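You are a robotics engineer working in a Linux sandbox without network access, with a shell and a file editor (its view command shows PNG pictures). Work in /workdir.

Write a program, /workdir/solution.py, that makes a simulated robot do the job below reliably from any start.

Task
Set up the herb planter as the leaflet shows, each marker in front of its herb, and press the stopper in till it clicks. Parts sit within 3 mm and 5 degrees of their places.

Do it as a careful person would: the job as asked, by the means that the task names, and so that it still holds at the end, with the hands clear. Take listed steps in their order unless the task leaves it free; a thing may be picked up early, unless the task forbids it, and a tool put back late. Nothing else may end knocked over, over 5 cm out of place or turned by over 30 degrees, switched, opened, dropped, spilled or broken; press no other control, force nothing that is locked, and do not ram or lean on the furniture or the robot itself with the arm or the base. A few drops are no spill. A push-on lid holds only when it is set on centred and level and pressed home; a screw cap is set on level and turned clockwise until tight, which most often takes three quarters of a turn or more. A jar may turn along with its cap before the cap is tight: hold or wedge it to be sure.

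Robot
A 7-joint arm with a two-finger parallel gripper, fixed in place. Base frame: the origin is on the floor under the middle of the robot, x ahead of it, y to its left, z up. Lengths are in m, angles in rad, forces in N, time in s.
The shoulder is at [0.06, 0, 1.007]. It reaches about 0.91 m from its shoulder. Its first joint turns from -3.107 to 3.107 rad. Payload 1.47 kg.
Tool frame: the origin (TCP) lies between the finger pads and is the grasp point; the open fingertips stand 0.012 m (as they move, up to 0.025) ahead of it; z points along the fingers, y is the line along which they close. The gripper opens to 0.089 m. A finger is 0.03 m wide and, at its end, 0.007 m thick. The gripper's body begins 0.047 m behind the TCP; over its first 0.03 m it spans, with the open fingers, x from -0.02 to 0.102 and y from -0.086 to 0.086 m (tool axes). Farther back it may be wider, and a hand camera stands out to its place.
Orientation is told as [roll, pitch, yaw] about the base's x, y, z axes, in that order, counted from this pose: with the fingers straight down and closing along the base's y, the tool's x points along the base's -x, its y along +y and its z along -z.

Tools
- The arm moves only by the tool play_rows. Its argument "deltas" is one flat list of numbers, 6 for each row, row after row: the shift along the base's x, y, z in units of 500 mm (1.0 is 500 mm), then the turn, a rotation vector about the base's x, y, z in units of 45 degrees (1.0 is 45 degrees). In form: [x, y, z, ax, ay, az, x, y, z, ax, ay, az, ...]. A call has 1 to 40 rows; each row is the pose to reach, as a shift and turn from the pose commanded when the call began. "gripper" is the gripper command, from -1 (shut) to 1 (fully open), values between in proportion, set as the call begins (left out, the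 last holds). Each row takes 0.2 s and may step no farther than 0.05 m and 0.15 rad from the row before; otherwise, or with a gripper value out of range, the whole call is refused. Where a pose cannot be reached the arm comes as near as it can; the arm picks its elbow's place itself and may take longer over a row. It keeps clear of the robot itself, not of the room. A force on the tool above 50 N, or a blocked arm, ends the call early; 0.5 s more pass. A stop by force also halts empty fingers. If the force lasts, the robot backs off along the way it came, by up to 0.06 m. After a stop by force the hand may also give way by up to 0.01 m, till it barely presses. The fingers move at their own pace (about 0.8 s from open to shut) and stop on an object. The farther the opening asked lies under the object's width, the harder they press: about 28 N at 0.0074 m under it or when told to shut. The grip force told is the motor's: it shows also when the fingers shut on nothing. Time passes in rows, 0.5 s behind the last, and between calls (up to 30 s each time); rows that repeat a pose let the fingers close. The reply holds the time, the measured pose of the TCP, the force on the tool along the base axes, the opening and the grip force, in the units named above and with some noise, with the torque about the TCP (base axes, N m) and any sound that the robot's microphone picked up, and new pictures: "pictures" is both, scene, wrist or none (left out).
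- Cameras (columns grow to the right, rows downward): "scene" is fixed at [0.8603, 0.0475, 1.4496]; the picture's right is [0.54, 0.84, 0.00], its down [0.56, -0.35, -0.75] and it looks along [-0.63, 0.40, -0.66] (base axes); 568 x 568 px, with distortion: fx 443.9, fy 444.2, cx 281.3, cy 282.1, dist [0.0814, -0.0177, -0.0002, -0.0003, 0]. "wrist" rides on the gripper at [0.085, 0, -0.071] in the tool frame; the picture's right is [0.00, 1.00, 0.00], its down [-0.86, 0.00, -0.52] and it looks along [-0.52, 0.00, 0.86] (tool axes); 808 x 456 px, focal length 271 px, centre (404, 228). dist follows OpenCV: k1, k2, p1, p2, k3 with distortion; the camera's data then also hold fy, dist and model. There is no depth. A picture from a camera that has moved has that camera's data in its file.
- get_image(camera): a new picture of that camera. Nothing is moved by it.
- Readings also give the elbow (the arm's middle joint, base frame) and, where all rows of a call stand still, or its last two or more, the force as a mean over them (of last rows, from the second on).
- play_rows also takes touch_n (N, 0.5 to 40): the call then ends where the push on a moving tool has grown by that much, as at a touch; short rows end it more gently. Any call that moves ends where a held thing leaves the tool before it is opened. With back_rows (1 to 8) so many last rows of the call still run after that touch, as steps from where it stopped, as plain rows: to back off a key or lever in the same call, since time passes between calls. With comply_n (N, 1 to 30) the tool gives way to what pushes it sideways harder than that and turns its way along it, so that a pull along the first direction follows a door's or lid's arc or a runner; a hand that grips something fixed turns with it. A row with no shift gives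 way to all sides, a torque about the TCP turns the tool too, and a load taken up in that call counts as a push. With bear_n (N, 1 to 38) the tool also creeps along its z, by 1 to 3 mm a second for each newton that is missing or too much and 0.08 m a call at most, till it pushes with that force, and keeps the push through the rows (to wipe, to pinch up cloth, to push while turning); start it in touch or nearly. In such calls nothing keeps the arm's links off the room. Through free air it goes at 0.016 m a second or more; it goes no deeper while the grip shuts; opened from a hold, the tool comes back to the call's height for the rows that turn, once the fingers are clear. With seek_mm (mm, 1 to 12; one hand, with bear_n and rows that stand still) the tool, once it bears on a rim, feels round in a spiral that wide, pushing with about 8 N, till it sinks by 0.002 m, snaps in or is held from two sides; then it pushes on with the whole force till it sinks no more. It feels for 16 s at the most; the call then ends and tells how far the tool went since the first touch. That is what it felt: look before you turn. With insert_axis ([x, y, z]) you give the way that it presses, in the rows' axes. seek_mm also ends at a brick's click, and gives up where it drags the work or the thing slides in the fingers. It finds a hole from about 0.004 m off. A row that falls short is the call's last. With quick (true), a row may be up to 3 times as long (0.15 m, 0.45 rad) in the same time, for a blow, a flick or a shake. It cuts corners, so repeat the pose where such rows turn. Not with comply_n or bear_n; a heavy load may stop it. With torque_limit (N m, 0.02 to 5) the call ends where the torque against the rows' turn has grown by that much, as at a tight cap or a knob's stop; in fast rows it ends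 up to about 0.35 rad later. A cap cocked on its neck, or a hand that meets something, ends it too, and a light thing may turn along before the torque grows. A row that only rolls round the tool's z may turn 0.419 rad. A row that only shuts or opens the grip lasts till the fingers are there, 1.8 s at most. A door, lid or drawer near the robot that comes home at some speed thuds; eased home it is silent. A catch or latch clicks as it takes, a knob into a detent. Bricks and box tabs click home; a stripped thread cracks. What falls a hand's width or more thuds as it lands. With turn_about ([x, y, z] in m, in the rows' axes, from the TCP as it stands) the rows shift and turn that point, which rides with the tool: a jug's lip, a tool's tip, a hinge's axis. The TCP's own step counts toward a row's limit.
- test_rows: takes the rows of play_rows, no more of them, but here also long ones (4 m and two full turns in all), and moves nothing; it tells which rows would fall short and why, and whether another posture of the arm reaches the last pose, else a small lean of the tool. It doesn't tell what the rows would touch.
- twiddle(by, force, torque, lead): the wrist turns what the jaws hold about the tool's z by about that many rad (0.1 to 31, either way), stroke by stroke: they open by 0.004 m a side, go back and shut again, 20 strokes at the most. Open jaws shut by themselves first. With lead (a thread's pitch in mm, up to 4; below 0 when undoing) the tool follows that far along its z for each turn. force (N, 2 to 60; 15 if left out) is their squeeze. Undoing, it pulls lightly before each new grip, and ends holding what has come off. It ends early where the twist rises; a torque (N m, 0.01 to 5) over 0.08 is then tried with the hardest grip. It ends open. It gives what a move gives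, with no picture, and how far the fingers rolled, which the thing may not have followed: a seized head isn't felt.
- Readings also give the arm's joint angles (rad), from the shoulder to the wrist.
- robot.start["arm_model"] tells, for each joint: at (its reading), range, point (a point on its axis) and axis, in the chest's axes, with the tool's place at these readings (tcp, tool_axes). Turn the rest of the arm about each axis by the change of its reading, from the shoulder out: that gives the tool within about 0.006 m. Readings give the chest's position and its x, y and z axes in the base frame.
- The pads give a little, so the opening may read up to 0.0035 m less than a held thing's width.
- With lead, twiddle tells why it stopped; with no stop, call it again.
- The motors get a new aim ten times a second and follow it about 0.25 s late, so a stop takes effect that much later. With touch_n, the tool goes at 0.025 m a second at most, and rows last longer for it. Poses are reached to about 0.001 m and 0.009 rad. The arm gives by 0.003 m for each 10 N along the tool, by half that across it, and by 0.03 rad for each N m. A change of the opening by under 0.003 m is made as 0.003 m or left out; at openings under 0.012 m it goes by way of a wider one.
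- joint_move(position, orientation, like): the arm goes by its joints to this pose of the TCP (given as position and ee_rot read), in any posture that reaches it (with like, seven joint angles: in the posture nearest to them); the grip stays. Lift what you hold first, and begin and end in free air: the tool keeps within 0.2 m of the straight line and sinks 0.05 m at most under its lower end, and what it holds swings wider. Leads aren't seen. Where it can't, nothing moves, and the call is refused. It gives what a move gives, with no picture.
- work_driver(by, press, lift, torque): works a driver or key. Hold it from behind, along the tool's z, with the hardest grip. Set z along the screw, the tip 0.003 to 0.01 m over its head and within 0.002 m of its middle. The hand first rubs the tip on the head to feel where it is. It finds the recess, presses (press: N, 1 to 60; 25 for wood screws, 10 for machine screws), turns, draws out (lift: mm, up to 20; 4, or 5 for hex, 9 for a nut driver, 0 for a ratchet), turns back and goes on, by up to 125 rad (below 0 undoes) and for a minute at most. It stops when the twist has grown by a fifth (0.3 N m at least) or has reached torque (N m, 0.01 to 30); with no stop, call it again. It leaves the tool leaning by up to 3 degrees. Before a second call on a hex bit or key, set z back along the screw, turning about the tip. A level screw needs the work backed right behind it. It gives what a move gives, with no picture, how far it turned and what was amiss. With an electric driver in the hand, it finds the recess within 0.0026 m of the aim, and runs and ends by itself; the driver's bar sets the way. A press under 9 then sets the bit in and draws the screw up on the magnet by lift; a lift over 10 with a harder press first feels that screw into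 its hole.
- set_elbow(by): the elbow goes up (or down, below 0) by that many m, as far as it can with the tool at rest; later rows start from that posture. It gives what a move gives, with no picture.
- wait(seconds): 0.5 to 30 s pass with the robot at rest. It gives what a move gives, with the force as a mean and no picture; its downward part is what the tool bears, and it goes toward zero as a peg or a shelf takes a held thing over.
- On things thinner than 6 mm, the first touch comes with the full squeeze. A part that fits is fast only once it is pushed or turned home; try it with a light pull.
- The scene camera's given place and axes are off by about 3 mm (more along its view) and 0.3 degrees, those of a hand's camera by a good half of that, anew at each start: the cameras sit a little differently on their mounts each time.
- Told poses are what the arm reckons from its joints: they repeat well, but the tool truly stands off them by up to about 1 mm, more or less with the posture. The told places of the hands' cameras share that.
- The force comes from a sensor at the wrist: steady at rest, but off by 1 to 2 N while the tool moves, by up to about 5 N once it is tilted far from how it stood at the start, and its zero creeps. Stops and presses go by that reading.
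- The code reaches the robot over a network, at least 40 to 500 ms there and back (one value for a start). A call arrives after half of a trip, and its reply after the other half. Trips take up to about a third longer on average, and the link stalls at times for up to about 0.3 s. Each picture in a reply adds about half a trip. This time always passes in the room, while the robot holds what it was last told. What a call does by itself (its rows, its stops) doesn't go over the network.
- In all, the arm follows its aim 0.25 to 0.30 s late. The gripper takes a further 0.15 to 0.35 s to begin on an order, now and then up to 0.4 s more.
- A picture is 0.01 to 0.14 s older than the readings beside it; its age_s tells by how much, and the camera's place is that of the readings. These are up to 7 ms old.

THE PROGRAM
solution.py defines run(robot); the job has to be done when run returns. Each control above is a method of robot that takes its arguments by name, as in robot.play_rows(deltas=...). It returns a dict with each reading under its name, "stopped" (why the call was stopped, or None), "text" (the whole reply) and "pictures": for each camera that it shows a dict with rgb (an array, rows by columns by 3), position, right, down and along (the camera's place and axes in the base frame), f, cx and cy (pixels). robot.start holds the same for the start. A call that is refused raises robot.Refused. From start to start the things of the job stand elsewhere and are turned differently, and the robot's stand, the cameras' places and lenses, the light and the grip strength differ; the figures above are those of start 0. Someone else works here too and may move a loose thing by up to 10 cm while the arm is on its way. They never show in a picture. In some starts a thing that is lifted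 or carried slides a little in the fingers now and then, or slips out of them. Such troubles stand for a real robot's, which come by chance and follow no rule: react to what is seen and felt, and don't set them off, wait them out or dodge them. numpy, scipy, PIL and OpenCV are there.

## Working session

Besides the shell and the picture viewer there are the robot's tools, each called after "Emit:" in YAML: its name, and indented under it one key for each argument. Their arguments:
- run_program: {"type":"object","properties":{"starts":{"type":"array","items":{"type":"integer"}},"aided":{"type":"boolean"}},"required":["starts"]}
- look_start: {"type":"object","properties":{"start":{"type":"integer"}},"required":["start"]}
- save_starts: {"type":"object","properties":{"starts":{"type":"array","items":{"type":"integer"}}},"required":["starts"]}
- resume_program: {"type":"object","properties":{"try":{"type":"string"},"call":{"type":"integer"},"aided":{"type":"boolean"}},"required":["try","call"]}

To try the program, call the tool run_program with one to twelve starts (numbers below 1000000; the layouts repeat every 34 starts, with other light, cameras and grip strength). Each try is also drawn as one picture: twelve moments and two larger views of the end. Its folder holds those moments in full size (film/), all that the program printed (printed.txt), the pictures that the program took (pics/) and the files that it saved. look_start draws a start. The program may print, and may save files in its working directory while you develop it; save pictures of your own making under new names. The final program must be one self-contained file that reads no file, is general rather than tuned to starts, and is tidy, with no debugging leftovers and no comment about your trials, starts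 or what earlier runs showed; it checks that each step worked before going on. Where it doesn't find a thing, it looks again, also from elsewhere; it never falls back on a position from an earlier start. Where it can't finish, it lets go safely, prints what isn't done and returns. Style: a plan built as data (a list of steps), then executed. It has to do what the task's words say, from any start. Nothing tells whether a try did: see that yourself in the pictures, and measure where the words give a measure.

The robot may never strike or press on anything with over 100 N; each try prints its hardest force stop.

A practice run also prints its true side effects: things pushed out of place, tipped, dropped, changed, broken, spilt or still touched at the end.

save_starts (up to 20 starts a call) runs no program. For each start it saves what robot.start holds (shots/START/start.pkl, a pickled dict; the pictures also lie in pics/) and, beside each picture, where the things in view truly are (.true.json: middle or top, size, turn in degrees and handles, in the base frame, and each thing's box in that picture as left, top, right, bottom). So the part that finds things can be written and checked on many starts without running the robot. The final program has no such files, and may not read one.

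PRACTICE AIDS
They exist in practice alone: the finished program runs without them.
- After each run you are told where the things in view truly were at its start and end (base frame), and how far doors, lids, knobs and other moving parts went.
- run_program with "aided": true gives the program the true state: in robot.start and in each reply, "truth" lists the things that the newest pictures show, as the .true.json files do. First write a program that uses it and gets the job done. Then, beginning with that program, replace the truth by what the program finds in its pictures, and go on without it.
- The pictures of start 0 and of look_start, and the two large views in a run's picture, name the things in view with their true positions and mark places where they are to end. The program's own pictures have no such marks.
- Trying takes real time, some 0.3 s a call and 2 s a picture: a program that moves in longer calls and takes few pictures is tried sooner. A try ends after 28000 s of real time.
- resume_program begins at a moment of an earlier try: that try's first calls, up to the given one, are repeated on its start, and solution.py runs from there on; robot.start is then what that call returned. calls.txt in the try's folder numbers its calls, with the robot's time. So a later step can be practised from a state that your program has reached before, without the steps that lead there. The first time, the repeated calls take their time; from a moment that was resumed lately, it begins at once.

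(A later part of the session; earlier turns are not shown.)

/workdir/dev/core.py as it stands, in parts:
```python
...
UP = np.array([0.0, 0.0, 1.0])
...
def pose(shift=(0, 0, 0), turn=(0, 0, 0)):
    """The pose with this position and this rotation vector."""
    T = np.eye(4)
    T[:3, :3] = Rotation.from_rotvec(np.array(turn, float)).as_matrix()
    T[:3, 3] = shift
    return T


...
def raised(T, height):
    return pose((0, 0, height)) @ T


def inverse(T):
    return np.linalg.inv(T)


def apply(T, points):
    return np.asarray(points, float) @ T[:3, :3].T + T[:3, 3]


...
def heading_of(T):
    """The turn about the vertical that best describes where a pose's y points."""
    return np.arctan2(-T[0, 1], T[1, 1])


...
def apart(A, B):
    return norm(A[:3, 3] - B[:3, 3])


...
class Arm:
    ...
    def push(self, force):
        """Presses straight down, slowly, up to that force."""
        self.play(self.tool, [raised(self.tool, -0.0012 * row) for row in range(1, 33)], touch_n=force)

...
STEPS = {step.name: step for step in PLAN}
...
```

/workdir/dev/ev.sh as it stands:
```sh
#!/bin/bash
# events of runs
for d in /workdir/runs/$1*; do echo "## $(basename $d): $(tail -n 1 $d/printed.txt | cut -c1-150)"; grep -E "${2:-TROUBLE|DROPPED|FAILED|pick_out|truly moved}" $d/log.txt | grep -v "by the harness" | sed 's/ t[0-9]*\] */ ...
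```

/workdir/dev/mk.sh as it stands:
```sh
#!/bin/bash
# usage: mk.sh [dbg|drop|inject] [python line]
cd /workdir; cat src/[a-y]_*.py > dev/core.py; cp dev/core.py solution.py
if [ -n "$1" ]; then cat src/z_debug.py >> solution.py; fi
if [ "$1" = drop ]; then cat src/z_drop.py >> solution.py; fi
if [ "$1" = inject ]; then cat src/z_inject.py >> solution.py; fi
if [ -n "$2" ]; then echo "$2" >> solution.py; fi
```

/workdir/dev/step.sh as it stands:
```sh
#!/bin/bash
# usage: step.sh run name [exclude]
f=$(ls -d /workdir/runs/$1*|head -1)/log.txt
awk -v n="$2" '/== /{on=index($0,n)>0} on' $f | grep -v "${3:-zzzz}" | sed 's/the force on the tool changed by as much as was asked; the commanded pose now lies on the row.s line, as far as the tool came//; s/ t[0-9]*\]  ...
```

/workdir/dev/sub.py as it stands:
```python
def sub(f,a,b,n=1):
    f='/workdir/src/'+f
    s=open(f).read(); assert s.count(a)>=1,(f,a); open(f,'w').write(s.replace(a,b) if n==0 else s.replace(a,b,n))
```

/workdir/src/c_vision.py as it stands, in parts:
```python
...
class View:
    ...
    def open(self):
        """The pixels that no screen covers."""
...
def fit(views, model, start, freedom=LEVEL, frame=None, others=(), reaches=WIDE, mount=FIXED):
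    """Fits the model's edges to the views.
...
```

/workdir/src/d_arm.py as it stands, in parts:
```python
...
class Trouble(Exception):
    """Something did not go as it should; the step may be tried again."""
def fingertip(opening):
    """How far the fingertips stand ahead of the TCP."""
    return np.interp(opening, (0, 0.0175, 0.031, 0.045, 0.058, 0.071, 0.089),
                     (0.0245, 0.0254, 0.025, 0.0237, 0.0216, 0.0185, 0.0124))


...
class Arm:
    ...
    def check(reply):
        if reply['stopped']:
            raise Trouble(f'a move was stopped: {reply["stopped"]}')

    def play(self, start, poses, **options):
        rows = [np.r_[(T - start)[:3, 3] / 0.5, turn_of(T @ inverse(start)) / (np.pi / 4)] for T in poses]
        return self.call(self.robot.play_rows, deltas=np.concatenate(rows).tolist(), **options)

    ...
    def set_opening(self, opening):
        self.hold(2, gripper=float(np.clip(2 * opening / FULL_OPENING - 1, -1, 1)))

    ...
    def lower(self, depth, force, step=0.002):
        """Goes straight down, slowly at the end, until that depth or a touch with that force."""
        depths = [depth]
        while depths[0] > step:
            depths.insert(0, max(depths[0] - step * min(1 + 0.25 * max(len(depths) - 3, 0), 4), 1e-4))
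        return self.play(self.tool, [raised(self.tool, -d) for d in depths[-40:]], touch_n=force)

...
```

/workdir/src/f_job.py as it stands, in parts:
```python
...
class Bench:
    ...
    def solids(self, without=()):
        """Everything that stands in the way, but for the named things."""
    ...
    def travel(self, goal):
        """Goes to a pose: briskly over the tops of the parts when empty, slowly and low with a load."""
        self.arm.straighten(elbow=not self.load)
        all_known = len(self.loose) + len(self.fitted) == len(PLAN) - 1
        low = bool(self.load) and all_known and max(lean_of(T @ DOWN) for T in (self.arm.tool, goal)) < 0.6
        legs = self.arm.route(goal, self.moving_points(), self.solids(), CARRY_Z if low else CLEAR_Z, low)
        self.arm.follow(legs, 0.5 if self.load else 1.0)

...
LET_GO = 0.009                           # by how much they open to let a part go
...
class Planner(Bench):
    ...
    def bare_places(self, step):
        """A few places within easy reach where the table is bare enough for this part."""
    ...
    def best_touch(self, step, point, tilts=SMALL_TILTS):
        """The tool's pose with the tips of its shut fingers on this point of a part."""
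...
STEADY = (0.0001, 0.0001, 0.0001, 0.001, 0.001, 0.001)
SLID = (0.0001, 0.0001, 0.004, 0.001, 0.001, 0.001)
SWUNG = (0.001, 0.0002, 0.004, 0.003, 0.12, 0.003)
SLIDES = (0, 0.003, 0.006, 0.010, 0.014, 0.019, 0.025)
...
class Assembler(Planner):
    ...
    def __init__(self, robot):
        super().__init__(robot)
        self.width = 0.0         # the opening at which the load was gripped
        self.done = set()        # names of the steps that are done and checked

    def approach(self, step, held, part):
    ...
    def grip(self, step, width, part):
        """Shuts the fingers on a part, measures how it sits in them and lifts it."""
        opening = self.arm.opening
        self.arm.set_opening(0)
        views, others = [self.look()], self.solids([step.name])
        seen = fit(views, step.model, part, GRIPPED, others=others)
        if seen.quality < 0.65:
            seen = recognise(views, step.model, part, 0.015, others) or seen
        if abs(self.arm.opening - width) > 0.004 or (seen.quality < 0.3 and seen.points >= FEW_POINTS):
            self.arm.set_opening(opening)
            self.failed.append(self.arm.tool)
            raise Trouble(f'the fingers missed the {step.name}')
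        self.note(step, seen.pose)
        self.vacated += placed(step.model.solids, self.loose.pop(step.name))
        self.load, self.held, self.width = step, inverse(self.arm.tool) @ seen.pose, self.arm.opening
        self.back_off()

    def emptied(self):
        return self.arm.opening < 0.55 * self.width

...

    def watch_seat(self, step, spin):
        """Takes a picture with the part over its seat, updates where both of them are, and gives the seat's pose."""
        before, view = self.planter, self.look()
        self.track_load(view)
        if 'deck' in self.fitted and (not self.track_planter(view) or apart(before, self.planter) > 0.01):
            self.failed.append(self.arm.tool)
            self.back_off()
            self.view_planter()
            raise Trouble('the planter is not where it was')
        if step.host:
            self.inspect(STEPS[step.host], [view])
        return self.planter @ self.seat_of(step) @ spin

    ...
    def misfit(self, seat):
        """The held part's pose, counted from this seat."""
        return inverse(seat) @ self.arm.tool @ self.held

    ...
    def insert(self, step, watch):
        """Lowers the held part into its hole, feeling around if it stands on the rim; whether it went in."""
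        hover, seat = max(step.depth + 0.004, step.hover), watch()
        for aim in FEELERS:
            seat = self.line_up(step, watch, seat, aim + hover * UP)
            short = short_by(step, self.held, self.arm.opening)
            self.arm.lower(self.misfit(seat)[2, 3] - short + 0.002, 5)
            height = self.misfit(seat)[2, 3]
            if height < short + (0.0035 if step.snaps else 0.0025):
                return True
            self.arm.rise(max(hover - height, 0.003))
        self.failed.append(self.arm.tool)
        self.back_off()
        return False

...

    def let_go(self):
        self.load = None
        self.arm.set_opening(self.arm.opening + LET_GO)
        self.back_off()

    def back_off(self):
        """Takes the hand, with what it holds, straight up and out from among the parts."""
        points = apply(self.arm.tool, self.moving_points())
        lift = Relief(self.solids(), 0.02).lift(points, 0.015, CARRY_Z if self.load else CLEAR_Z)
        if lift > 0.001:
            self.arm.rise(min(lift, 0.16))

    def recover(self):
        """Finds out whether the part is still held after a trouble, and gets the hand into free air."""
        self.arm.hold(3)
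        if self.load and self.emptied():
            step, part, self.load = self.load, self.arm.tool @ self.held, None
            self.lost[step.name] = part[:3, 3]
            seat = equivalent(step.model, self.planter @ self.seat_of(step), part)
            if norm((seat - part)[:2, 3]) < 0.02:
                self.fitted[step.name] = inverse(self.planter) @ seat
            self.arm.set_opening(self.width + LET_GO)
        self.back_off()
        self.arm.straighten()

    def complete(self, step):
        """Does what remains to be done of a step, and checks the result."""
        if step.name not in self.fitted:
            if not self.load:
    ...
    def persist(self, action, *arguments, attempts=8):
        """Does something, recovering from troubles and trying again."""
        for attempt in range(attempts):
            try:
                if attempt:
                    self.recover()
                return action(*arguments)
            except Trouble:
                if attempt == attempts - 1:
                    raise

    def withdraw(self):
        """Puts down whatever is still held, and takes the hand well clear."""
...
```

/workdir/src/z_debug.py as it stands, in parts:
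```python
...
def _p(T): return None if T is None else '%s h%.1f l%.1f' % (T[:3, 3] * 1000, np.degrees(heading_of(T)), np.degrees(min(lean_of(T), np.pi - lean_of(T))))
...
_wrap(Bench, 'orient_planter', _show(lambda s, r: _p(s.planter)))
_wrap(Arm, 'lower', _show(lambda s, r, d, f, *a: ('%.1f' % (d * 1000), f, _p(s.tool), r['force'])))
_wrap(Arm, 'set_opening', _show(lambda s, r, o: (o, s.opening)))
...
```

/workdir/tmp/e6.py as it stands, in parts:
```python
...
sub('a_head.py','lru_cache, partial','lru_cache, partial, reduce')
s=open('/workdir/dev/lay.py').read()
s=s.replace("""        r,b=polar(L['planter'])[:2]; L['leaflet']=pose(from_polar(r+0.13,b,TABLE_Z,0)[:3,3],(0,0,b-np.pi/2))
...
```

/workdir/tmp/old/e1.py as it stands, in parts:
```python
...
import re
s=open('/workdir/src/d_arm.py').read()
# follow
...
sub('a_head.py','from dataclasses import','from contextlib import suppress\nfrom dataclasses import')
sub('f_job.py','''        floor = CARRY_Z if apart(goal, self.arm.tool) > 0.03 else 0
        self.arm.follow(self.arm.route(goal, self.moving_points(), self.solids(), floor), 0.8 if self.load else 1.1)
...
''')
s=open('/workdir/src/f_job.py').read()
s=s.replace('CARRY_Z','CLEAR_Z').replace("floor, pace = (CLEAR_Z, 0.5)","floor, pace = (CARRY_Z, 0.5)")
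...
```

```bash
cd /workdir && cp -r src src_v6 && cat > /tmp/e2.py <<'E'
import sys; sys.path.insert(0,'/workdir/dev')
from sub import sub
s=open('/workdir/src/f_job.py').read()
a=s.index("    def emptied(self):"); b=s.index("    def watch_seat(self")
new='''    def slipped(self):
        """Whether the fingers have closed further: on a thinner place of the part, or on nothing."""
        return self.width - self.arm.opening > max(0.0016, 0.04 * self.width)

    def track_load(self, view):
        """Updates the held part's pose in the fingers, if the picture shows that it has slid."""
        def merit(seen):
            return seen.quality * min(seen.points / max(still.points, 1), 1) - 8 * apart(seen.pose, part)

        if self.slipped():
            raise Trouble(f'the {self.load.name} has slipped')
        model, tool, others = self.load.model, self.arm.tool, self.solids()
        part = tool @ self.held
        pads = pose(apply(tool, (0, 0, fingertip(self.arm.opening) - 0.008)), (0, 0, heading_of(tool)))
        chosen = still = fit([view], model, part, STEADY, pads, others, (2, 2))
        for freedom, enough, gain in ((SLID, 0.85, 0.08), (SWUNG, 0.6, 0.15)):
            if chosen.quality < enough:
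                best = max((fit([view], model, raised(part, -slide), freedom, pads, others) for slide in SLIDES),
                           key=merit)
                if merit(best) > max(chosen.quality + gain, 0.45):
                    chosen, self.held = best, inverse(tool) @ best.pose

'''
open('/workdir/src/f_job.py','w').write(s[:a]+new+s[b:])
sub('f_job.py',"        self.width = 0.0         # the opening at which the load was gripped\n","        self.width = 0.0         # the opening at which the load was gripped\n        self.gripped = None      # its pose in the tool frame at that time\n")
sub('f_job.py',"        self.load, self.held, self.width = step, inverse(self.arm.tool) @ seen.pose, self.arm.opening\n","        self.load, self.width = step, self.arm.opening\n        self.held = self.gripped = inverse(self.arm.tool) @ seen.pose\n")
sub('f_job.py','''            self.arm.lower(self.misfit(seat)[2, 3] - short + 0.002, 5)
            height = self.misfit(seat)[2, 3]
''','''            if not self.arm.lower(self.misfit(seat)[2, 3] - short + 0.002, 5):
                self.arm.lower(0.02, 3, 0.0007)
            if self.misfit(seat)[2, 3] < -0.005:     # it cannot be down there, so it had not slid as it seemed to
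                self.held = self.gripped
            height = self.misfit(seat)[2, 3]
''')
sub('f_job.py','''    def let_go(self):''','''    def lay_down(self):
        """Lowers a part that hangs in the fingers in some unknown way onto a bare place, and lets it go there."""
        step, places = self.load, self.bare_places(self.load)
        if not len(places):
            raise Trouble(f'there is no place to put the {step.name} down')
        self.travel(raised(self.best_touch(step, places[0] + 0.01 * UP, (0,)), 0.12))
        self.arm.lower(0.125, 3, 0.001)
        self.lost[step.name] = places[0]
        self.let_go()

    def let_go(self):''')
sub('f_job.py',"        if self.load and self.emptied():","        if self.load and self.arm.opening < 0.55 * self.width:")
sub('f_job.py','''            self.arm.set_opening(self.width + LET_GO)
        self.back_off()
''','''            self.arm.set_opening(self.width + LET_GO)
        elif self.load and self.slipped():
            self.held = pose(0.045 * UP) @ self.gripped      # about as low as it can hang
            self.back_off()
            self.lay_down()
        self.back_off()
''')
sub('d_arm.py','''        """Goes straight down, slowly at the end, until that depth or a touch with that force."""''','''        """Goes straight down, slowly at the end, until that depth or a touch with that force; whether it touched."""''')
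sub('d_arm.py',"        return self.play(self.tool, [raised(self.tool, -d) for d in depths[-40:]], touch_n=force)","        return bool(self.play(self.tool, [raised(self.tool, -d) for d in depths[-40:]], touch_n=force)['stopped'])")
sub('z_debug.py',"_p(s.tool), r['force'])))","_p(s.tool), r)))")
E
python3 /tmp/e2.py; grep -n "emptied" src/*.py; cat src/z_inject.py; grep -n "187\|188\|189" runs/029_start123/calls.txt
```

```text
# ---- resume with the state of an earlier try
def run(robot):
    import glob as _g
    d = _g.glob('/workdir/runs/%s*' % _RUN)[0]; f = open(d + '/states.pkl', 'rb'); S = [None, None]
    try:
        while True: S.append(_pickle.load(f))
    except EOFError: pass
    s0 = _pickle.load(open('/workdir/shots/0/start.pkl', 'rb')); s = S[_PIC]
    robot.start.update(arm_model=s0['arm_model'], pictures=dict(robot.start.get('pictures') or {}))
    robot.start['pictures'] = robot.play_rows(deltas=[0.0] * 6, pictures='wrist')['pictures']
    job = Assembler(robot)
    for k in ('mount', 'tint', 'planter', 'leaflet'): setattr(job, k, s[k])
    job.loose, job.fitted = dict(s['loose']), dict(s['fitted']); job.done = set(job.fitted)
    for q in S[2:_PIC + 1]:
        for k, T in q['loose'].items():
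            if 'marker' in k and lean_of(T) < 0.1 and abs(T[2, 3] - TABLE_Z - 0.004) < 0.002: job.homes[k] = T
    files = sorted(_g.glob(d + '/pics/*_wrist.png'), key=lambda f: int(f.split('/')[-1].split('_')[0]))
    job.overview = [View(dict(S[k]['cams']['wrist'], rgb=cv2.imread(files[k - 1])[:, :, ::-1].copy()), job.tint) for k in range(2, 8)]
    job.vacated = [x for k, T in S[9]['loose'].items() if k not in job.loose for x in placed(STEPS[k].model.solids, T)]
    for k, p in _LOST.items(): job.lost[k] = np.array(p); job.loose.pop(k, None); job.fitted.pop(k, None); job.done.discard(k)
    for k in _STEPS: job.persist(job.complete, STEPS[k], attempts=4)
    job.withdraw(); print('done', job.done)
187:187 469.7 s play_rows
188:188 470.5 s play_rows
189:189 472.3 s play_rows
```

```bash
cd /workdir && python3 - <<'E'
import sys; sys.path.insert(0,'/workdir/dev')
from sub import sub
sub('f_job.py',"                self.arm.lower(0.02, 3, 0.0007)\n","                self.arm.push(3)\n")
sub('z_inject.py',"    for k in _STEPS:","    if globals().get('_WIDTH'): job.load, job.width, job.held, job.gripped = STEPS[s['load']], _WIDTH, s['held'], s['held']\n    for k in _STEPS:")
E
dev/mk.sh inject "_RUN,_PIC,_LOST,_STEPS,_WIDTH='029_start123',63,{},['thyme seedling','rosemary marker'],0.0355; _S['cap']=200"
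```

```text
(no output)
```

Emit:
resume_program:
  try: "029_start123"
  call: 187
  aided: true

```text
start 123: the program ran to its end; ended at 640 s after 67 calls; force stops 0; side effects: none; picture: runs/030_start123/film.png
truly, at the start (base frame, m): green herb planter middle [0.47, 0.357, 0.772], turned -45.0 degrees; water level float middle [0.55, 0.134, 0.784], turned -45.0 degrees; planter deck middle [0.32, 0.273, 0.757], turned -50.0 degrees; planting cup middle [0.143, 0.398, 0.766], turned 104.0 degrees; rosemary seedling middle [0.2, 0.627, 0.791], turned 37.0 degrees; rosemary marker middle [0.712, 0.135, 0.762], turned 33.0 degrees; planting cup middle [0.422, 0.657, 0.766], turned -96.0 degrees; purple basil seedling middle [0.283, 0.47, 0.791], turned 36.0 degrees; basil marker middle [0.602, 0.062, 0.762], turned 33.0 degrees; planting cup middle [0.575, 0.409, 0.766], turned 115.0 degrees; golden thyme seedling middle [0.081, 0.54, 0.791], turned 128.0 degrees; thyme marker middle [0.657, 0.098, 0.762], turned 33.0 degrees; filler neck middle [0.459, 0.137, 0.752], turned -24.0 degrees; filler stopper middle [0.642, 0.232, 0.749], turned 27.0 degrees; stock carton middle [-0.014, 0.636, 0.751], turned 50.0 degrees; butter portion middle [0.081, 0.725, 0.751], turned 35.0 degrees
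truly, at the end (base frame, m): green herb planter middle [0.47, 0.357, 0.772], turned -45.0 degrees; water level float middle [0.566, 0.304, 0.789], turned 17.0 degrees; planter deck middle [0.47, 0.356, 0.815], turned -45.0 degrees; planting cup middle [0.46, 0.382, 0.797], turned 89.0 degrees; rosemary seedling middle [0.41, 0.433, 0.826], turned -26.0 degrees; rosemary marker middle [0.375, 0.395, 0.815], turned 135.0 degrees; planting cup middle [0.411, 0.432, 0.797], turned -78.0 degrees; purple basil seedling middle [0.46, 0.382, 0.826], turned 18.0 degrees; basil marker middle [0.602, 0.062, 0.762], turned 33.0 degrees; planting cup middle [0.511, 0.333, 0.797], turned -40.0 degrees; golden thyme seedling middle [0.511, 0.334, 0.826], turned 92.0 degrees; thyme marker middle [0.657, 0.098, 0.762], turned 33.0 degrees; filler neck middle [0.459, 0.137, 0.752], turned -24.0 degrees; filler stopper middle [0.642, 0.232, 0.749], turned 27.0 degrees
done {'rosemary seedling', 'float', 'rosemary cup', 'basil cup', 'deck', 'basil seedling', 'thyme seedling', 'thyme cup', 'rosemary marker'}
```

```bash
cd /workdir; grep -v "      fit" runs/030_start123/log.txt | sed 's/ t[0-9]*\] */] /; s/ \+/ /g' | cut -c1-170 | head -60
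```

```text
[c0 p1] == thyme seedling
[c1 p1] travel ('[510.6 333.8 923.4] h105.3 l0.3', ([0.73, 0.34, -0.11, 1.73, 0.04, 1.07, 1.91], 1.266)) 9.6s
[c2 p2] TROUBLE the thyme seedling has slipped ['insert', 'watch_seat', 'track_load']
[c4 p2] bare_places [[110.0, 477.0, 740.0], [227.0, 450.0, 740.0], [265.0, 296.0, 740.0]] 0.3s
[c5 p2] truly slid golden thyme seedling [46.4 20.6 -0.2] tilt 47 w 0.0329
[c6 p2] truly slid golden thyme seedling [41.4 24. 0.2] tilt 47 w 0.0329
[c6 p2] travel ('[110.2 477.4 894.5] h-0.0 l0.0', ([0.94, 0.14, 0.54, 2.11, -0.09, 0.91, -1.61], 1.291)) 21.5s
[c7 p2] stop: stopped in row 18: the force on the tool changed by as much as was asked [] F [-0.3, 0.2, 0.0] w 0.0329 [110.4 478.2 834.4] h0.1 l0.1
[c7 p2] lower ('125.0', 3, '[110.4 478.2 834.4] h0.1 l0.1', True) 5.8s
[c8 p2] set_opening (0.0419, 0.0415) 2.2s
[c9 p2] == thyme seedling
[c10 p2] travel ('[110.2 412.4 960. ] h23.1 l0.0', ([0.9, -0.2, 0.52, 2.24, 0.11, 1.08, -2.19], 1.3028)) 1.9s
[c12 p3] travel ('[175.2 477.4 960. ] h-103.6 l0.0', ([0.81, 0.09, 0.54, 1.97, -0.05, 1.1, 0.04], 1.295)) 3.9s
[c14 p4] travel ('[175.2 347.4 960. ] h-168.3 l0.0', ([0.71, -0.39, 0.49, 2.4, 0.2, 1.09, 0.87], 1.295)) 2.3s
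[c15 p5] search thyme seedling 3 ['0.06 [110.2 490.5 740. ] h-0.0 l0.0', '0.00 [ 59.5 248.6 740. ] h-0.0 l0.0'] 0.1s
[c15 p5] search thyme seedling 3 ['0.01 [387.8 454.6 811. ] h-0.0 l0.0'] 0.0s
[c15 p5] search thyme seedling 3 ['0.79 [163.3 479.2 759. ] h-84.4 l90.0', '0.19 [149.7 452.2 759. ] h-115.3 l90.0'] 1.1s
[c15 p5] search thyme seedling 3 ['0.01 [436.6 354.6 830. ] h177.2 l90.0'] 0.4s
[c16 p5] travel ('[138.4 476.8 889. ] h-159.3 l0.0', ([0.76, 0.18, 0.67, 2.1, -0.13, 0.92, 1.15], 1.288)) 2.8s
[c18 p6] travel ('[ 73.4 346.8 889. ] h-32.2 l0.0', ([1.0, -0.36, 0.53, 2.6, 0.24, 0.87, -1.23], 1.2969)) 2.8s
[c21 p7] travel ('[268.4 411.8 889. ] h153.2 l0.0', ([0.48, 0.08, 0.63, 2.2, -0.06, 0.87, 1.61], 1.296)) 4.2s
[c22 p8] identify thyme seedling 3 [138.4 476.8 759. ] q0.84 n156 [163.4 479. 757.9] h176.2 l89.6 TRUE d[-0.4 -2. 0.4] yaw 91.0 tilt 90 2s
[c22 p8] pick_out ('thyme seedling', True, '[163.4 479. 757.9] h176.2 l89.6') 18.9s
[c22 p8] choose_grasp ('thyme seedling', 'best_seat', 0.036, 0.056, '[ 93.1 476.4 773. ] h-178.8 l48.5', [0.48, 1.5, 0.77, 1.48, -0.07, 0.84, -0.03], '[-15.6 0. 70.3] r[ 
[c23 p8] set_opening (0.055999999999999994, 0.0557) 3.8s
[c24 p8] travel ('[ 93.1 476.4 885.7] h-178.8 l48.5', ([1.15, 0.35, 0.76, 2.08, -1.09, 1.37, 2.5], 1.2692)) 2.0s
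[c25 p9] search thyme seedling 1 ['0.78 [161.8 478.3 757.9] h175.5 l89.6', '0.12 [143.2 452.4 757.9] h155.9 l89.6'] 0.3s
[c27 p9] lower ('68.9', 4, '[ 92.2 476.1 816.4] h-178.6 l48.7', False) 2.1s
[c28 p10] search thyme seedling 1 ['0.65 [160.7 480.7 757.9] h-170.4 l89.6'] 0.3s
[c30 p10] lower ('43.8', 4, '[ 92.5 475.7 773.6] h-178.8 l48.4', False) 2.1s
[c31 p10] set_opening (0, 0.036) 1.0s
[c34 p11] truly slid golden thyme seedling [ 0.1 0.6 -0.1] tilt 10 w 0.036
[c35 p11] truly slid golden thyme seedling [ 0.7 -0. 0.1] tilt 0 w 0.036
[c35 p11] travel ('[522.1 322.7 927.1] h135.2 l42.1', ([0.2, 0.58, 0.2, 1.46, 0.56, 1.45, 1.0], 1.2231)) 9.1s
[c38 p13] line_up [ 0.3 -0.1 52.2] r[-0.1 -0. -0.1] 3.5s
[c39 p13] lower ('48.0', 5, '[523.2 322.7 851.3] h135.0 l42.1', False) 4.1s
[c40 p13] stop: stopped in row 3: the force on the tool changed by as much as was asked [] F [0.0, -0.3, 1.2] w 0.036 [523.2 322.7 851.4] h135.0 l42.0
[c40 p13] push (3, False, '[523.2 322.7 851.4] h135.0 l42.0') 5.1s
[c41 p13] set_opening (0.045, 0.0444) 3.2s
[c43 p14] inspect ('thyme seedling', True, 1, '[ 0.1 -1. 0.1] r[-0. 0. -0.]') 0.0s
[c43 p14] == rosemary marker
[c43 p14] choose_grasp ('rosemary marker', 'best_seat', 0.04, 0.06, '[714.8 137.7 786.2] h123.7 l0.0', [0.67, 0.21, 0.79, 1.19, 0.0, -0.0, 0.0], '[-0. -0. 42.2] r[-127.3 
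[c44 p14] set_opening (0.06, 0.0595) 6.9s
[c45 p14] travel ('[714.8 137.7 878.4] h123.7 l0.0', ([0.27, 0.79, -0.1, 1.15, 0.07, 1.2, 1.15], 1.1761)) 3.1s
[c48 p15] lower ('65.1', 4, '[712.6 135.9 812.5] h123.7 l0.3', False) 3.1s
[c51 p16] lower ('27.2', 4, '[712.7 136.4 786.2] h123.7 l0.3', False) 2.0s
[c52 p16] set_opening (0, 0.0401) 2.6s
[c55 p17] travel ('[376.1 395.7 899.1] h-135.3 l0.3', ([0.59, 0.2, 0.32, 2.0, -0.08, 0.95, 0.17], 1.284)) 11.7s
[c56 p18] SLID rosemary marker [-0. 0. -2.2] r[-0. 0. -0.]
[c58 p19] line_up [ 0.1 -0.4 17.7] r[ 0. -0.1 -0.1] 4.6s
[c59 p19] lower ('19.7', 5, '[375.3 396.9 841.1] h-135.1 l0.3', False) 3.9s
[c60 p19] stop: stopped in row 2: the force on the tool changed by as much as was asked [] F [-0.3, -0.3, 0.8] w 0.0401 [375.3 396.9 841.1] h-135.2 l0.3
[c60 p19] push (3, False, '[375.3 396.9 841.1] h-135.2 l0.3') 2.9s
[c61 p19] set_opening (0.0491, 0.0487) 2.3s
[c63 p20] inspect ('rosemary marker', False, 1, '[0. 0. 0.] r[0. 0. 0.]') 0.0s
[c64 p20] travel ('[245.4 331.5 910. ] h-89.2 l0.0', ([0.65, -0.25, 0.4, 2.46, 0.12, 0.92, -0.62], 1.3029)) 2.6s
[c65 p21] inspect ('rosemary marker', True, 2, '[-0.1 -0.3 0.3] r[ 0.4 -0.1 -0. ]') 0.0s
[c66 p21] travel ('[245.5 331.3 990. ] h-89.2 l0.0', ([0.66, -0.35, 0.36, 2.3, 0.13, 1.17, -0.64], 1.2991)) 1.5s
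```

```bash
cd /workdir && python3 - <<'E'
import sys; sys.path.insert(0,'/workdir/dev')
from sub import sub
sub('f_job.py','''        """Does something, recovering from troubles and trying again."""
        for attempt in range(attempts):
            try:
                if attempt:
                    self.recover()
                return action(*arguments)
            except Trouble:
                if attempt == attempts - 1:
                    raise
''','''        """Does something, recovering from whatever goes wrong and trying again."""
        for attempt in range(attempts):
            try:
                if attempt:
                    self.recover()
                return action(*arguments)
            except Exception as trouble:
                print(f'{type(trouble).__name__}: {trouble}')
        raise Trouble(f'{attempts} attempts in a row have failed')
''')
sub('f_job.py','''    try:
        job.withdraw()
    except Trouble as trouble:
        print('The hand could not withdraw:', trouble)
''','''    try:
        job.persist(job.withdraw, attempts=2)
    except Trouble as trouble:
        print('The hand could not withdraw:', trouble)
''')
sub('d_arm.py','''raise Trouble(f'a move was stopped: {reply["stopped"]}')''','''raise Trouble('a move was ' + reply['stopped'].split(';')[0])''')
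E
grep -h "stop:" runs/02*/log.txt | sed 's/.*stop: //; s/row [0-9]*//; s/ \[.*//' | sort | uniq -c; dev/mk.sh dbg
```

```text
     10 None
      1 stopped in : the arm was blocked (arm near the robot's body)
    399 stopped in : the force on the tool changed by as much as was asked
      4 stopped in : the force on the tool passed its limit at 50 N (the readings are from after the stop)
      3 stopped in : the force on the tool passed its limit at 56 N (the readings are from after the stop)
      1 stopped in : the force on the tool passed its limit at 57 N (the readings are from after the stop)
      1 stopped in : the force on the tool passed its limit at 58 N (the readings are from after the stop)
      1 stopped in : the force on the tool passed its limit at 59 N (the readings are from after the stop)
      2 stopped in : the force on the tool passed its limit at 60 N (the readings are from after the stop)
      3 stopped in : the force on the tool passed its limit at 61 N (the readings are from after the stop)
      2 stopped in : the force on the tool passed its limit at 62 N (the readings are from after the stop)
      2 stopped in : the force on the tool passed its limit at 64 N (the readings are from after the stop)
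      2 stopped in : the force on the tool passed its limit at 65 N (the readings are from after the stop)
      2 stopped in : the force on the tool passed its limit at 66 N (the readings are from after the stop)
      1 stopped in : the force on the tool passed its limit at 67 N (the readings are from after the stop)
      2 stopped in : the force on the tool passed its limit at 71 N (the readings are from after the stop)
      1 stopped in : the force on the tool passed its limit at 72 N (the readings are from after the stop)
      1 stopped in : the force on the tool passed its limit at 75 N (the readings are from after the stop)
      4 stopped in : the held thing left the tool
```

```bash
cd /workdir && grep -c "passed its limit" runs/02*/log.txt | grep -v ":0"; for f in $(grep -l "passed its limit" runs/02[3-9]*/log.txt); do echo $f; grep -B3 -A1 "stop:.*passed its limit" $f | grep -v "   fit" | cut -c1-230 | head -20; done
```

```text
runs/020_start111/log.txt:46
runs/020_start113/log.txt:10
```

Emit:
run_program:
  starts: [127,129,131,134,135,150,139]

```text
start 127: the program ran to its end; ended at 741 s after 312 calls; force stops 0; side effects: none; picture: runs/031_start127/film.png
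truly, at the start (base frame, m): green herb planter middle [0.617, 0.177, 0.772], turned -120.0 degrees; water level float middle [0.513, -0.008, 0.784], turned -93.0 degrees; planter deck middle [0.409, 0.153, 0.757], turned -86.0 degrees; planting cup middle [0.665, 0.551, 0.766], turned 153.0 degrees; rosemary seedling middle [0.573, 0.358, 0.791], turned 4.0 degrees; rosemary marker middle [0.621, -0.12, 0.762], turned 29.0 degrees; planting cup middle [0.468, 0.614, 0.766], turned 110.0 degrees; purple basil seedling middle [0.387, 0.346, 0.791], turned 119.0 degrees; basil marker middle [0.505, -0.185, 0.762], turned 29.0 degrees; planting cup middle [0.466, 0.394, 0.766], turned -159.0 degrees; golden thyme seedling middle [0.502, 0.494, 0.791], turned -27.0 degrees; thyme marker middle [0.563, -0.152, 0.762], turned 29.0 degrees; filler neck middle [0.421, -0.116, 0.752], turned 164.0 degrees; filler stopper middle [0.682, -0.003, 0.749], turned -83.0 degrees
truly, at the end (base frame, m): green herb planter middle [0.617, 0.177, 0.772], turned -120.0 degrees; water level float middle [0.589, 0.071, 0.789], turned -91.0 degrees; planter deck middle [0.618, 0.178, 0.815], turned -120.0 degrees; planting cup middle [0.641, 0.193, 0.797], turned 17.0 degrees; rosemary seedling middle [0.676, 0.254, 0.826], turned 154.0 degrees; rosemary marker middle [0.631, 0.28, 0.815], turned -120.0 degrees; planting cup middle [0.607, 0.133, 0.797], turned 79.0 degrees; purple basil seedling middle [0.641, 0.194, 0.826], turned -91.0 degrees; basil marker middle [0.596, 0.22, 0.815], turned -120.0 degrees; planting cup middle [0.677, 0.254, 0.797], turned 171.0 degrees; golden thyme seedling middle [0.606, 0.133, 0.826], turned 63.0 degrees; thyme marker middle [0.561, 0.159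, 0.815], turned -120.0 degrees; filler neck middle [0.544, 0.098, 0.813], turned 179.0 degrees; filler stopper middle [0.544, 0.098, 0.83], turned -68.0 degrees; leaflet middle [0.887, 0.205, 0.873], turned -81.0 degrees
The herb planter is set up.

start 129: the program ran to its end; ended at 811 s after 342 calls; force stops 0; side effects: none; picture: runs/031_start129/film.png
truly, at the start (base frame, m): green herb planter middle [0.528, 0.01, 0.772], turned -110.0 degrees; water level float middle [0.275, -0.177, 0.784], turned -65.0 degrees; planter deck middle [0.316, -0.006, 0.757], turned -96.0 degrees; planting cup middle [0.687, 0.297, 0.766], turned 106.0 degrees; rosemary seedling middle [0.409, 0.271, 0.791], turned -125.0 degrees; rosemary marker middle [0.434, -0.254, 0.762], turned 20.0 degrees; planting cup middle [0.372, 0.195, 0.766], turned 0.0 degrees; purple basil seedling middle [0.483, 0.221, 0.791], turned -137.0 degrees; basil marker middle [0.31, -0.299, 0.762], turned 20.0 degrees; planting cup middle [0.289, 0.259, 0.766], turned -77.0 degrees; golden thyme seedling middle [0.487, 0.424, 0.791], turned -3.0 degrees; thyme marker middle [0.372, -0.277, 0.762], turned 20.0 degrees; filler neck middle [0.675, -0.121, 0.752], turned 51.0 degrees; filler stopper middle [0.526, -0.229, 0.749], turned -71.0 degrees; marker holder middle [0.372, -0.277, 0.749], turned -70.0 degrees
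truly, at the end (base frame, m): green herb planter middle [0.528, 0.01, 0.772], turned -110.0 degrees; water level float middle [0.521, -0.1, 0.789], turned -25.0 degrees; planter deck middle [0.528, 0.009, 0.815], turned -110.0 degrees; planting cup middle [0.525, -0.038, 0.797], turned 178.0 degrees; rosemary seedling middle [0.571, 0.094, 0.826], turned -27.0 degrees; rosemary marker middle [0.523, 0.112, 0.815], turned 70.0 degrees; planting cup middle [0.571, 0.094, 0.797], turned 175.0 degrees; purple basil seedling middle [0.548, 0.028, 0.826], turned 47.0 degrees; basil marker middle [0.499, 0.046, 0.815], turned 71.0 degrees; planting cup middle [0.547, 0.028, 0.797], turned 66.0 degrees; golden thyme seedling middle [0.524, -0.037, 0.826], turned 113.0 degrees; thyme marker middle [0.476, -0.021, 0.815], turned 71.0 degrees; filler neck middle [0.47, -0.084, 0.813], turned 76.0 degrees; filler stopper middle [0.47, -0.084, 0.83], turned -31.0 degrees; leaflet middle [0.818, 0.031, 0.873], turned -90.0 degrees; marker holder middle [0.372, -0.277, 0.749], turned -70.0 degrees
Trouble: the rosemary seedling has slipped
Trouble: a move was stopped in row 40: the held thing left the tool
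The herb planter is set up.

start 131: the program ran to its end; ended at 780 s after 316 calls; force stops 0; side effects: none; picture: runs/031_start131/film.png
truly, at the start (base frame, m): green herb planter middle [0.5, -0.004, 0.772], turned -83.0 degrees; water level float middle [0.275, -0.104, 0.784], turned -97.0 degrees; planter deck middle [0.339, 0.085, 0.757], turned -95.0 degrees; planting cup middle [0.645, 0.288, 0.766], turned 67.0 degrees; rosemary seedling middle [0.382, 0.267, 0.791], turned 130.0 degrees; rosemary marker middle [0.453, -0.277, 0.762], turned 10.0 degrees; planting cup middle [0.293, 0.387, 0.766], turned 42.0 degrees; purple basil seedling middle [0.448, 0.3, 0.791], turned 178.0 degrees; basil marker middle [0.323, -0.3, 0.762], turned 10.0 degrees; planting cup middle [0.494, 0.2, 0.766], turned 76.0 degrees; golden thyme seedling middle [0.292, 0.314, 0.791], turned -91.0 degrees; thyme marker middle [0.388, -0.289, 0.762], turned 10.0 degrees; filler neck middle [0.391, -0.374, 0.752], turned -101.0 degrees; filler stopper middle [0.548, -0.224, 0.749], turned -83.0 degrees; marker holder middle [0.388, -0.289, 0.749], turned -80.0 degrees
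truly, at the end (base frame, m): green herb planter middle [0.5, -0.005, 0.772], turned -83.0 degrees; water level float middle [0.542, -0.107, 0.789], turned -164.0 degrees; planter deck middle [0.501, -0.005, 0.815], turned -83.0 degrees; planting cup middle [0.511, 0.022, 0.797], turned -75.0 degrees; rosemary seedling middle [0.502, 0.091, 0.826], turned -132.0 degrees; rosemary marker middle [0.451, 0.085, 0.815], turned 97.0 degrees; planting cup middle [0.518, -0.049, 0.797], turned -148.0 degrees; purple basil seedling middle [0.51, 0.022, 0.826], turned 20.0 degrees; basil marker middle [0.459, 0.015, 0.815], turned 96.0 degrees; planting cup middle [0.502, 0.092, 0.797], turned 172.0 degrees; golden thyme seedling middle [0.519, -0.049, 0.826], turned -146.0 degrees; thyme marker middle [0.467, -0.055, 0.815], turned 97.0 degrees; filler neck middle [0.49, -0.114, 0.813], turned -17.0 degrees; filler stopper middle [0.49, -0.114, 0.83], turned -16.0 degrees; leaflet middle [0.76, -0.007, 0.873], turned -104.0 degrees; marker holder middle [0.388, -0.289, 0.749], turned -80.0 degrees
The herb planter is set up.

start 134: the program ran to its end; ended at 696 s after 303 calls; force stops 0; side effects: none; picture: runs/031_start134/film.png
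truly, at the start (base frame, m): green herb planter middle [0.511, -0.022, 0.772], turned -88.0 degrees; water level float middle [0.332, -0.208, 0.784], turned -88.0 degrees; planter deck middle [0.37, -0.01, 0.757], turned -88.0 degrees; planting cup middle [0.4, 0.259, 0.766], turned 65.0 degrees; rosemary seedling middle [0.526, 0.183, 0.791], turned -51.0 degrees; rosemary marker middle [0.531, -0.26, 0.762], turned 9.0 degrees; planting cup middle [0.53, 0.294, 0.766], turned 8.0 degrees; purple basil seedling middle [0.392, 0.361, 0.791], turned -12.0 degrees; basil marker middle [0.401, -0.28, 0.762], turned 9.0 degrees; planting cup middle [0.644, 0.023, 0.766], turned -80.0 degrees; golden thyme seedling middle [0.614, 0.248, 0.791], turned 126.0 degrees; thyme marker middle [0.466, -0.27, 0.762], turned 9.0 degrees; filler neck middle [0.654, -0.123, 0.752], turned 71.0 degrees; filler stopper middle [0.543, -0.196, 0.749], turned -89.0 degrees; stock carton middle [0.39, 0.56, 0.751], turned 5.0 degrees; butter portion middle [0.52, 0.555, 0.751], turned -10.0 degrees
truly, at the end (base frame, m): green herb planter middle [0.511, -0.022, 0.772], turned -88.0 degrees; water level float middle [0.544, -0.126, 0.789], turned -25.0 degrees; planter deck middle [0.511, -0.022, 0.815], turned -88.0 degrees; planting cup middle [0.523, 0.004, 0.797], turned -98.0 degrees; rosemary seedling middle [0.521, 0.074, 0.826], turned 115.0 degrees; rosemary marker middle [0.469, 0.071, 0.815], turned 93.0 degrees; planting cup middle [0.521, 0.074, 0.797], turned -7.0 degrees; purple basil seedling middle [0.523, 0.003, 0.826], turned 171.0 degrees; basil marker middle [0.47, 0.001, 0.815], turned 92.0 degrees; planting cup middle [0.523, -0.067, 0.797], turned 58.0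 degrees; golden thyme seedling middle [0.524, -0.067, 0.826], turned 96.0 degrees; thyme marker middle [0.472, -0.068, 0.815], turned 92.0 degrees; filler neck middle [0.491, -0.129, 0.813], turned 26.0 degrees; filler stopper middle [0.491, -0.129, 0.83], turned -72.0 degrees; leaflet middle [0.856, 0.088, 0.873], turned -94.0 degrees; marker holder middle [0.466, -0.27, 0.749], turned -81.0 degrees
The herb planter is set up.

start 135: the program ran to its end; ended at 717 s after 309 calls; force stops 0; side effects: none; picture: runs/031_start135/film.png
truly, at the start (base frame, m): green herb planter middle [0.451, 0.478, 0.772], turned -66.0 degrees; water level float middle [0.505, 0.252, 0.784], turned -36.0 degrees; planter deck middle [0.337, 0.335, 0.757], turned -42.0 degrees; planting cup middle [0.046, 0.667, 0.766], turned 46.0 degrees; rosemary seedling middle [0.192, 0.577, 0.791], turned -156.0 degrees; rosemary marker middle [0.652, 0.26, 0.762], turned 43.0 degrees; planting cup middle [0.101, 0.549, 0.766], turned 61.0 degrees; purple basil seedling middle [0.241, 0.675, 0.791], turned -164.0 degrees; basil marker middle [0.556, 0.17, 0.762], turned 43.0 degrees; planting cup middle [0.342, 0.698, 0.766], turned -174.0 degrees; golden thyme seedling middle [0.15, 0.711, 0.791], turned 70.0 degrees; thyme marker middle [0.604, 0.215, 0.762], turned 43.0 degrees; filler neck middle [0.694, 0.178, 0.752], turned -10.0 degrees; filler stopper middle [0.658, 0.414, 0.749], turned -15.0 degrees; marker holder middle [0.604, 0.215, 0.749], turned -47.0 degrees
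truly, at the end (base frame, m): green herb planter middle [0.451, 0.478, 0.772], turned -66.0 degrees; water level float middle [0.523, 0.393, 0.789], turned -11.0 degrees; planter deck middle [0.451, 0.478, 0.815], turned -65.0 degrees; planting cup middle [0.481, 0.442, 0.797], turned -49.0 degrees; rosemary seedling middle [0.422, 0.57, 0.826], turned 123.0 degrees; rosemary marker middle [0.375, 0.548, 0.815], turned 115.0 degrees; planting cup middle [0.422, 0.57, 0.797], turned -80.0 degrees; purple basil seedling middle [0.452, 0.506, 0.826], turned 56.0 degrees; basil marker middle [0.404, 0.484, 0.815], turned -66.0 degrees; planting cup middle [0.452, 0.506, 0.797], turned 106.0 degrees; golden thyme seedling middle [0.481, 0.443, 0.826], turned 65.0 degrees; thyme marker middle [0.434, 0.42, 0.815], turned 115.0 degrees; filler neck middle [0.474, 0.371, 0.813], turned 15.0 degrees; filler stopper middle [0.474, 0.371, 0.83], turned -80.0 degrees; marker holder middle [0.604, 0.215, 0.749], turned -47.0 degrees
The herb planter is set up.

start 150: the program ran to its end; ended at 861 s after 319 calls; force stops 0; side effects: none; picture: runs/031_start150/film.png
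truly, at the start (base frame, m): green herb planter middle [0.437, 0.36, 0.772], turned -47.0 degrees; water level float middle [0.428, 0.088, 0.784], turned -17.0 degrees; planter deck middle [0.308, 0.256, 0.757], turned -47.0 degrees; planting cup middle [0.064, 0.588, 0.766], turned -90.0 degrees; rosemary seedling middle [0.201, 0.428, 0.791], turned -136.0 degrees; rosemary marker middle [0.627, 0.169, 0.762], turned 35.0 degrees; planting cup middle [0.142, 0.369, 0.766], turned 126.0 degrees; purple basil seedling middle [0.44, 0.548, 0.791], turned 118.0 degrees; basil marker middle [0.52, 0.092, 0.762], turned 35.0 degrees; planting cup middle [0.173, 0.664, 0.766], turned 132.0 degrees; golden thyme seedling middle [0.331, 0.519, 0.791], turned 0.0 degrees; thyme marker middle [0.574, 0.13, 0.762], turned 35.0 degrees; filler neck middle [0.638, 0.002, 0.752], turned 122.0 degrees; filler stopper middle [0.499, 0.163, 0.749], turned -28.0 degrees; marker holder middle [0.574, 0.13, 0.749], turned -55.0 degrees
truly, at the end (base frame, m): green herb planter middle [0.437, 0.36, 0.772], turned -47.0 degrees; water level float middle [0.532, 0.303, 0.789], turned 41.0 degrees; planter deck middle [0.438, 0.36, 0.815], turned -46.0 degrees; planting cup middle [0.43, 0.387, 0.797], turned -106.0 degrees; rosemary seedling middle [0.382, 0.437, 0.826], turned 163.0 degrees; rosemary marker middle [0.344, 0.401, 0.815], turned -47.0 degrees; planting cup middle [0.478, 0.336, 0.797], turned -131.0 degrees; purple basil seedling middle [0.429, 0.387, 0.826], turned -19.0 degrees; basil marker middle [0.392, 0.351, 0.815], turned -46.0 degrees; planting cup middle [0.382, 0.437, 0.797], turned 17.0 degrees; golden thyme seedling middle [0.478, 0.336, 0.826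], turned 117.0 degrees; thyme marker middle [0.441, 0.3, 0.815], turned 134.0 degrees; filler neck middle [0.494, 0.267, 0.813], turned -180.0 degrees; filler stopper middle [0.494, 0.267, 0.83], turned 31.0 degrees; marker holder middle [0.574, 0.13, 0.749], turned -55.0 degrees
The herb planter is set up.

start 139: the program ran to its end; ended at 714 s after 309 calls; force stops 0; side effects: none; picture: runs/031_start139/film.png
truly, at the start (base frame, m): green herb planter middle [0.473, -0.379, 0.772], turned -83.0 degrees; water level float middle [0.428, -0.553, 0.784], turned -122.0 degrees; planter deck middle [0.298, -0.343, 0.757], turned -92.0 degrees; planting cup middle [0.576, -0.191, 0.766], turned 93.0 degrees; rosemary seedling middle [0.511, -0.06, 0.791], turned 68.0 degrees; rosemary marker middle [0.462, -0.655, 0.762], turned -1.0 degrees; planting cup middle [0.691, -0.181, 0.766], turned 128.0 degrees; purple basil seedling middle [0.414, -0.144, 0.791], turned -134.0 degrees; basil marker middle [0.33, -0.652, 0.762], turned -1.0 degrees; planting cup middle [0.639, 0.021, 0.766], turned -20.0 degrees; golden thyme seedling middle [0.403, -0.056, 0.791], turned -147.0 degrees; thyme marker middle [0.396, -0.653, 0.762], turned -1.0 degrees; filler neck middle [0.359, -0.582, 0.752], turned -140.0 degrees; filler stopper middle [0.586, -0.604, 0.749], turned -75.0 degrees
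truly, at the end (base frame, m): green herb planter middle [0.474, -0.379, 0.772], turned -83.0 degrees; water level float middle [0.516, -0.481, 0.789], turned -85.0 degrees; planter deck middle [0.474, -0.38, 0.815], turned -83.0 degrees; planting cup middle [0.483, -0.354, 0.797], turned 175.0 degrees; rosemary seedling middle [0.474, -0.284, 0.826], turned -88.0 degrees; rosemary marker middle [0.423, -0.291, 0.815], turned 97.0 degrees; planting cup middle [0.491, -0.424, 0.797], turned 150.0 degrees; purple basil seedling middle [0.483, -0.354, 0.826], turned -51.0 degrees; basil marker middle [0.431, -0.361, 0.815], turned 97.0 degrees; planting cup middle [0.474, -0.284, 0.797], turned 168.0 degrees; golden thyme seedling middle [0.491, -0.423, 0.826], turned -141.0 degrees; thyme marker middle [0.44, -0.43, 0.815], turned 96.0 degrees; filler neck middle [0.463, -0.489, 0.813], turned -104.0 degrees; filler stopper middle [0.463, -0.489, 0.83], turned -23.0 degrees; leaflet middle [0.747, -0.505, 0.873], turned -82.0 degrees
The herb planter is set up.
```

```bash
cd /workdir && dev/ev.sh 031 "TROUBLE|pick_out|SLID" && W=170 dev/step.sh 031_start129 "rosemary seedling" "   fit" | head -44; grep -c "push (3" runs/031*/log.txt
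```

```text
## 031_start127: The herb planter is set up.
[c211 p67] SLID rosemary marker [-0. -0. -1.5] r[-0. 0. 0.]
## 031_start129: The herb planter is set up.
[c144 p48] TROUBLE the rosemary seedling has slipped ['line_up', 'watch_seat', 'track_load']
[c147 p48] TROUBLE a move was  40: the held thing left the tool ['travel', 'follow', 'check']
[c163 p54] pick_out ('rosemary seedling', True, '[413.7 357.3 759. ] h-32.6 l89.3') 18.5s
## 031_start131: The herb planter is set up.
[c238 p75] SLID basil marker [ 0. -0. -3.9] r[ 0. 0. -0.]
## 031_start134: The herb planter is set up.
## 031_start135: The herb planter is set up.
## 031_start139: The herb planter is set up.
## 031_start150: The herb planter is set up.
[c130 p44] == rosemary seedling
[c130 p44] choose_grasp ('rosemary seedling', 'best_seat', 0.036, 0.056, '[406.1 274.4 806.5] h105.0 l0.0', [0.44, 0.67, 0.81, 1.98, -0.0, -0.0, 0.0], '[-0. 0. 66.5] r[ 0
[c131 p44] set_opening (0.055999999999999994, 0.0561) 2.8s
[c133 p44] travel ('[406.1 274.4 878.9] h105.0 l0.0', ([0.54, 0.02, 0.13, 2.29, 0.0, 0.83, 1.98], 1.2989)) 6.5s
[c136 p45] lower ('72.5', 4, '[408.4 272. 806.2] h105.2 l0.3', False) 3.2s
[c137 p45] set_opening (0, 0.0357) 1.8s
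[c141 p46] travel ('[571.5 95.9 923.1] h-124.6 l0.3', ([-0.11, 0.21, 0.31, 1.92, -0.07, 1.02, -0.73], 1.2832)) 19.4s
[c142 p47] search deck 1 ['0.46 [526. 15.6 798. ] h-111.3 l0.0', '0.29 [543. 46.2 798. ] h-105.9 l0.0'] 0.2s
[c144 p48] TROUBLE the rosemary seedling has slipped ['line_up', 'watch_seat', 'track_load']
[c146 p48] bare_places [[312.0, 409.0, 740.0], [360.0, -449.0, 740.0], [405.0, 334.0, 740.0]] 0.1s
[c147 p48] stop: stopped in row 40: the held thing left the tool [] F [0.3, 0.2, -0.8] w 0.0 [379.2 388.3 896.2] h139.1 l0.1
[c147 p48] TROUBLE a move was stopped in row 40: the held thing left the tool ['travel', 'follow', 'check']
[c149 p48] set_opening (0.044700000000000004, 0.0449) 1.5s
[c149 p48] == rosemary seedling
[c150 p48] travel ('[379.2 388.1 960. ] h110.6 l0.0', ([0.55, 0.12, 0.35, 1.92, -0.04, 1.1, 2.13], 1.292)) 1.7s
[c153 p49] travel ('[314.2 323.1 960. ] h-38.2 l0.0', ([0.56, -0.2, 0.32, 2.26, 0.07, 1.07, -1.63], 1.3039)) 7.8s
[c155 p50] travel ('[509.2 323.1 960. ] h-144.3 l0.0', ([0.46, 0.28, 0.19, 1.7, -0.06, 1.16, 0.05], 1.2741)) 3.2s
[c156 p51] search rosemary seedling 3 ['0.15 [482.3 187.4 740. ] h-0.0 l0.0', '0.10 [367.9 386.2 740. ] h-0.0 l0.0'] 0.1s
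[c156 p51] search rosemary seedling 3 ['0.00 [455.2 -92.3 811. ] h-0.0 l0.0'] 0.0s
[c156 p51] search rosemary seedling 3 ['0.75 [413.1 355.4 759. ] h-132.2 l90.0', '0.29 [487.1 207. 759. ] h39.4 l90.0'] 0.5s
[c156 p51] search rosemary seedling 3 ['0.01 [536.9 119.5 830. ] h-177.2 l90.0'] 0.2s
[c157 p51] travel ('[394.6 307.2 889. ] h-137.4 l0.0', ([0.49, 0.05, 0.26, 2.22, -0.01, 0.87, 0.01], 1.297)) 1.7s
[c159 p52] travel ('[264.6 307.2 889. ] h-33.7 l0.0', ([0.7, -0.24, 0.28, 2.52, 0.09, 0.85, -1.64], 1.304)) 2.9s
[c162 p53] travel ('[329.6 242.2 889. ] h131.9 l0.0', ([0.21, -0.29, 0.51, 2.54, 0.19, 0.86, 1.42], 1.3012)) 5.4s
[c163 p54] identify rosemary seedling 3 [394.6 372.2 759. ] q0.79 n155 [413.7 357.3 759. ] h-32.6 l89.3 2s
[c163 p54] pick_out ('rosemary seedling', True, '[413.7 357.3 759. ] h-32.6 l89.3') 18.5s
[c163 p54] choose_grasp ('rosemary seedling', 'best_seat', 0.036, 0.056, '[359.9 402.8 773.6] h141.0 l49.0', [0.5, 0.93, 0.77, 1.61, 0.1, 0.85, 0.04], '[-15.6 0. 70.3] r[
[c164 p54] set_opening (0.055999999999999994, 0.0558) 4.0s
[c165 p54] travel ('[359.9 402.8 886.7] h141.0 l49.0', ([0.69, 0.59, 0.71, 1.75, -1.02, 1.64, 2.37], 1.2291)) 2.5s
[c166 p55] search rosemary seedling 1 ['0.96 [412.8 356.8 759. ] h138.2 l89.3', '0.17 [418. 388.7 759. ] h166.3 l89.3'] 0.1s
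[c168 p55] lower ('68.4', 4, '[360.6 403.7 818.6] h141.2 l49.2', False) 2.7s
[c169 p56] search rosemary seedling 1 ['0.74 [411.8 362. 759. ] h146.7 l89.3', '0.16 [416.4 399.5 759. ] h172.0 l89.3'] 0.2s
[c171 p56] lower ('44.8', 4, '[359.7 403.9 773.8] h141.4 l49.0', False) 2.2s
[c172 p56] set_opening (0, 0.0357) 1.4s
[c176 p57] travel ('[580.6 107.3 927.6] h-124.4 l42.0', ([0.09, 0.89, 0.6, 1.0, -0.74, 2.06, -0.42], 1.1581)) 13.8s
[c179 p59] line_up [-0.3 0.6 51.8] r[ 0.2 0.1 -0. ] 3.8s
[c180 p59] lower ('48.0', 5, '[581.8 107.9 851.4] h-124.6 l41.8', False) 4.4s
[c181 p59] stop: stopped in row 3: the force on the tool changed by as much as was asked [] F [-0.1, 0.4, -0.1] w 0.0357 [581.7 108. 851.4] h-124.5 l41.8
[c181 p59] push (3, False, '[581.7 108. 851.4] h-124.5 l41.8') 4.7s
[c182 p59] set_opening (0.044700000000000004, 0.0445) 3.3s
[c184 p60] inspect ('rosemary seedling', True, 1, '[ 0. -0.9 0.3] r[0. 0.1 0. ]') 0.0s
runs/031_start127/log.txt:12
runs/031_start129/log.txt:8
runs/031_start131/log.txt:6
runs/031_start134/log.txt:6
runs/031_start135/log.txt:12
runs/031_start139/log.txt:7
runs/031_start150/log.txt:12
```

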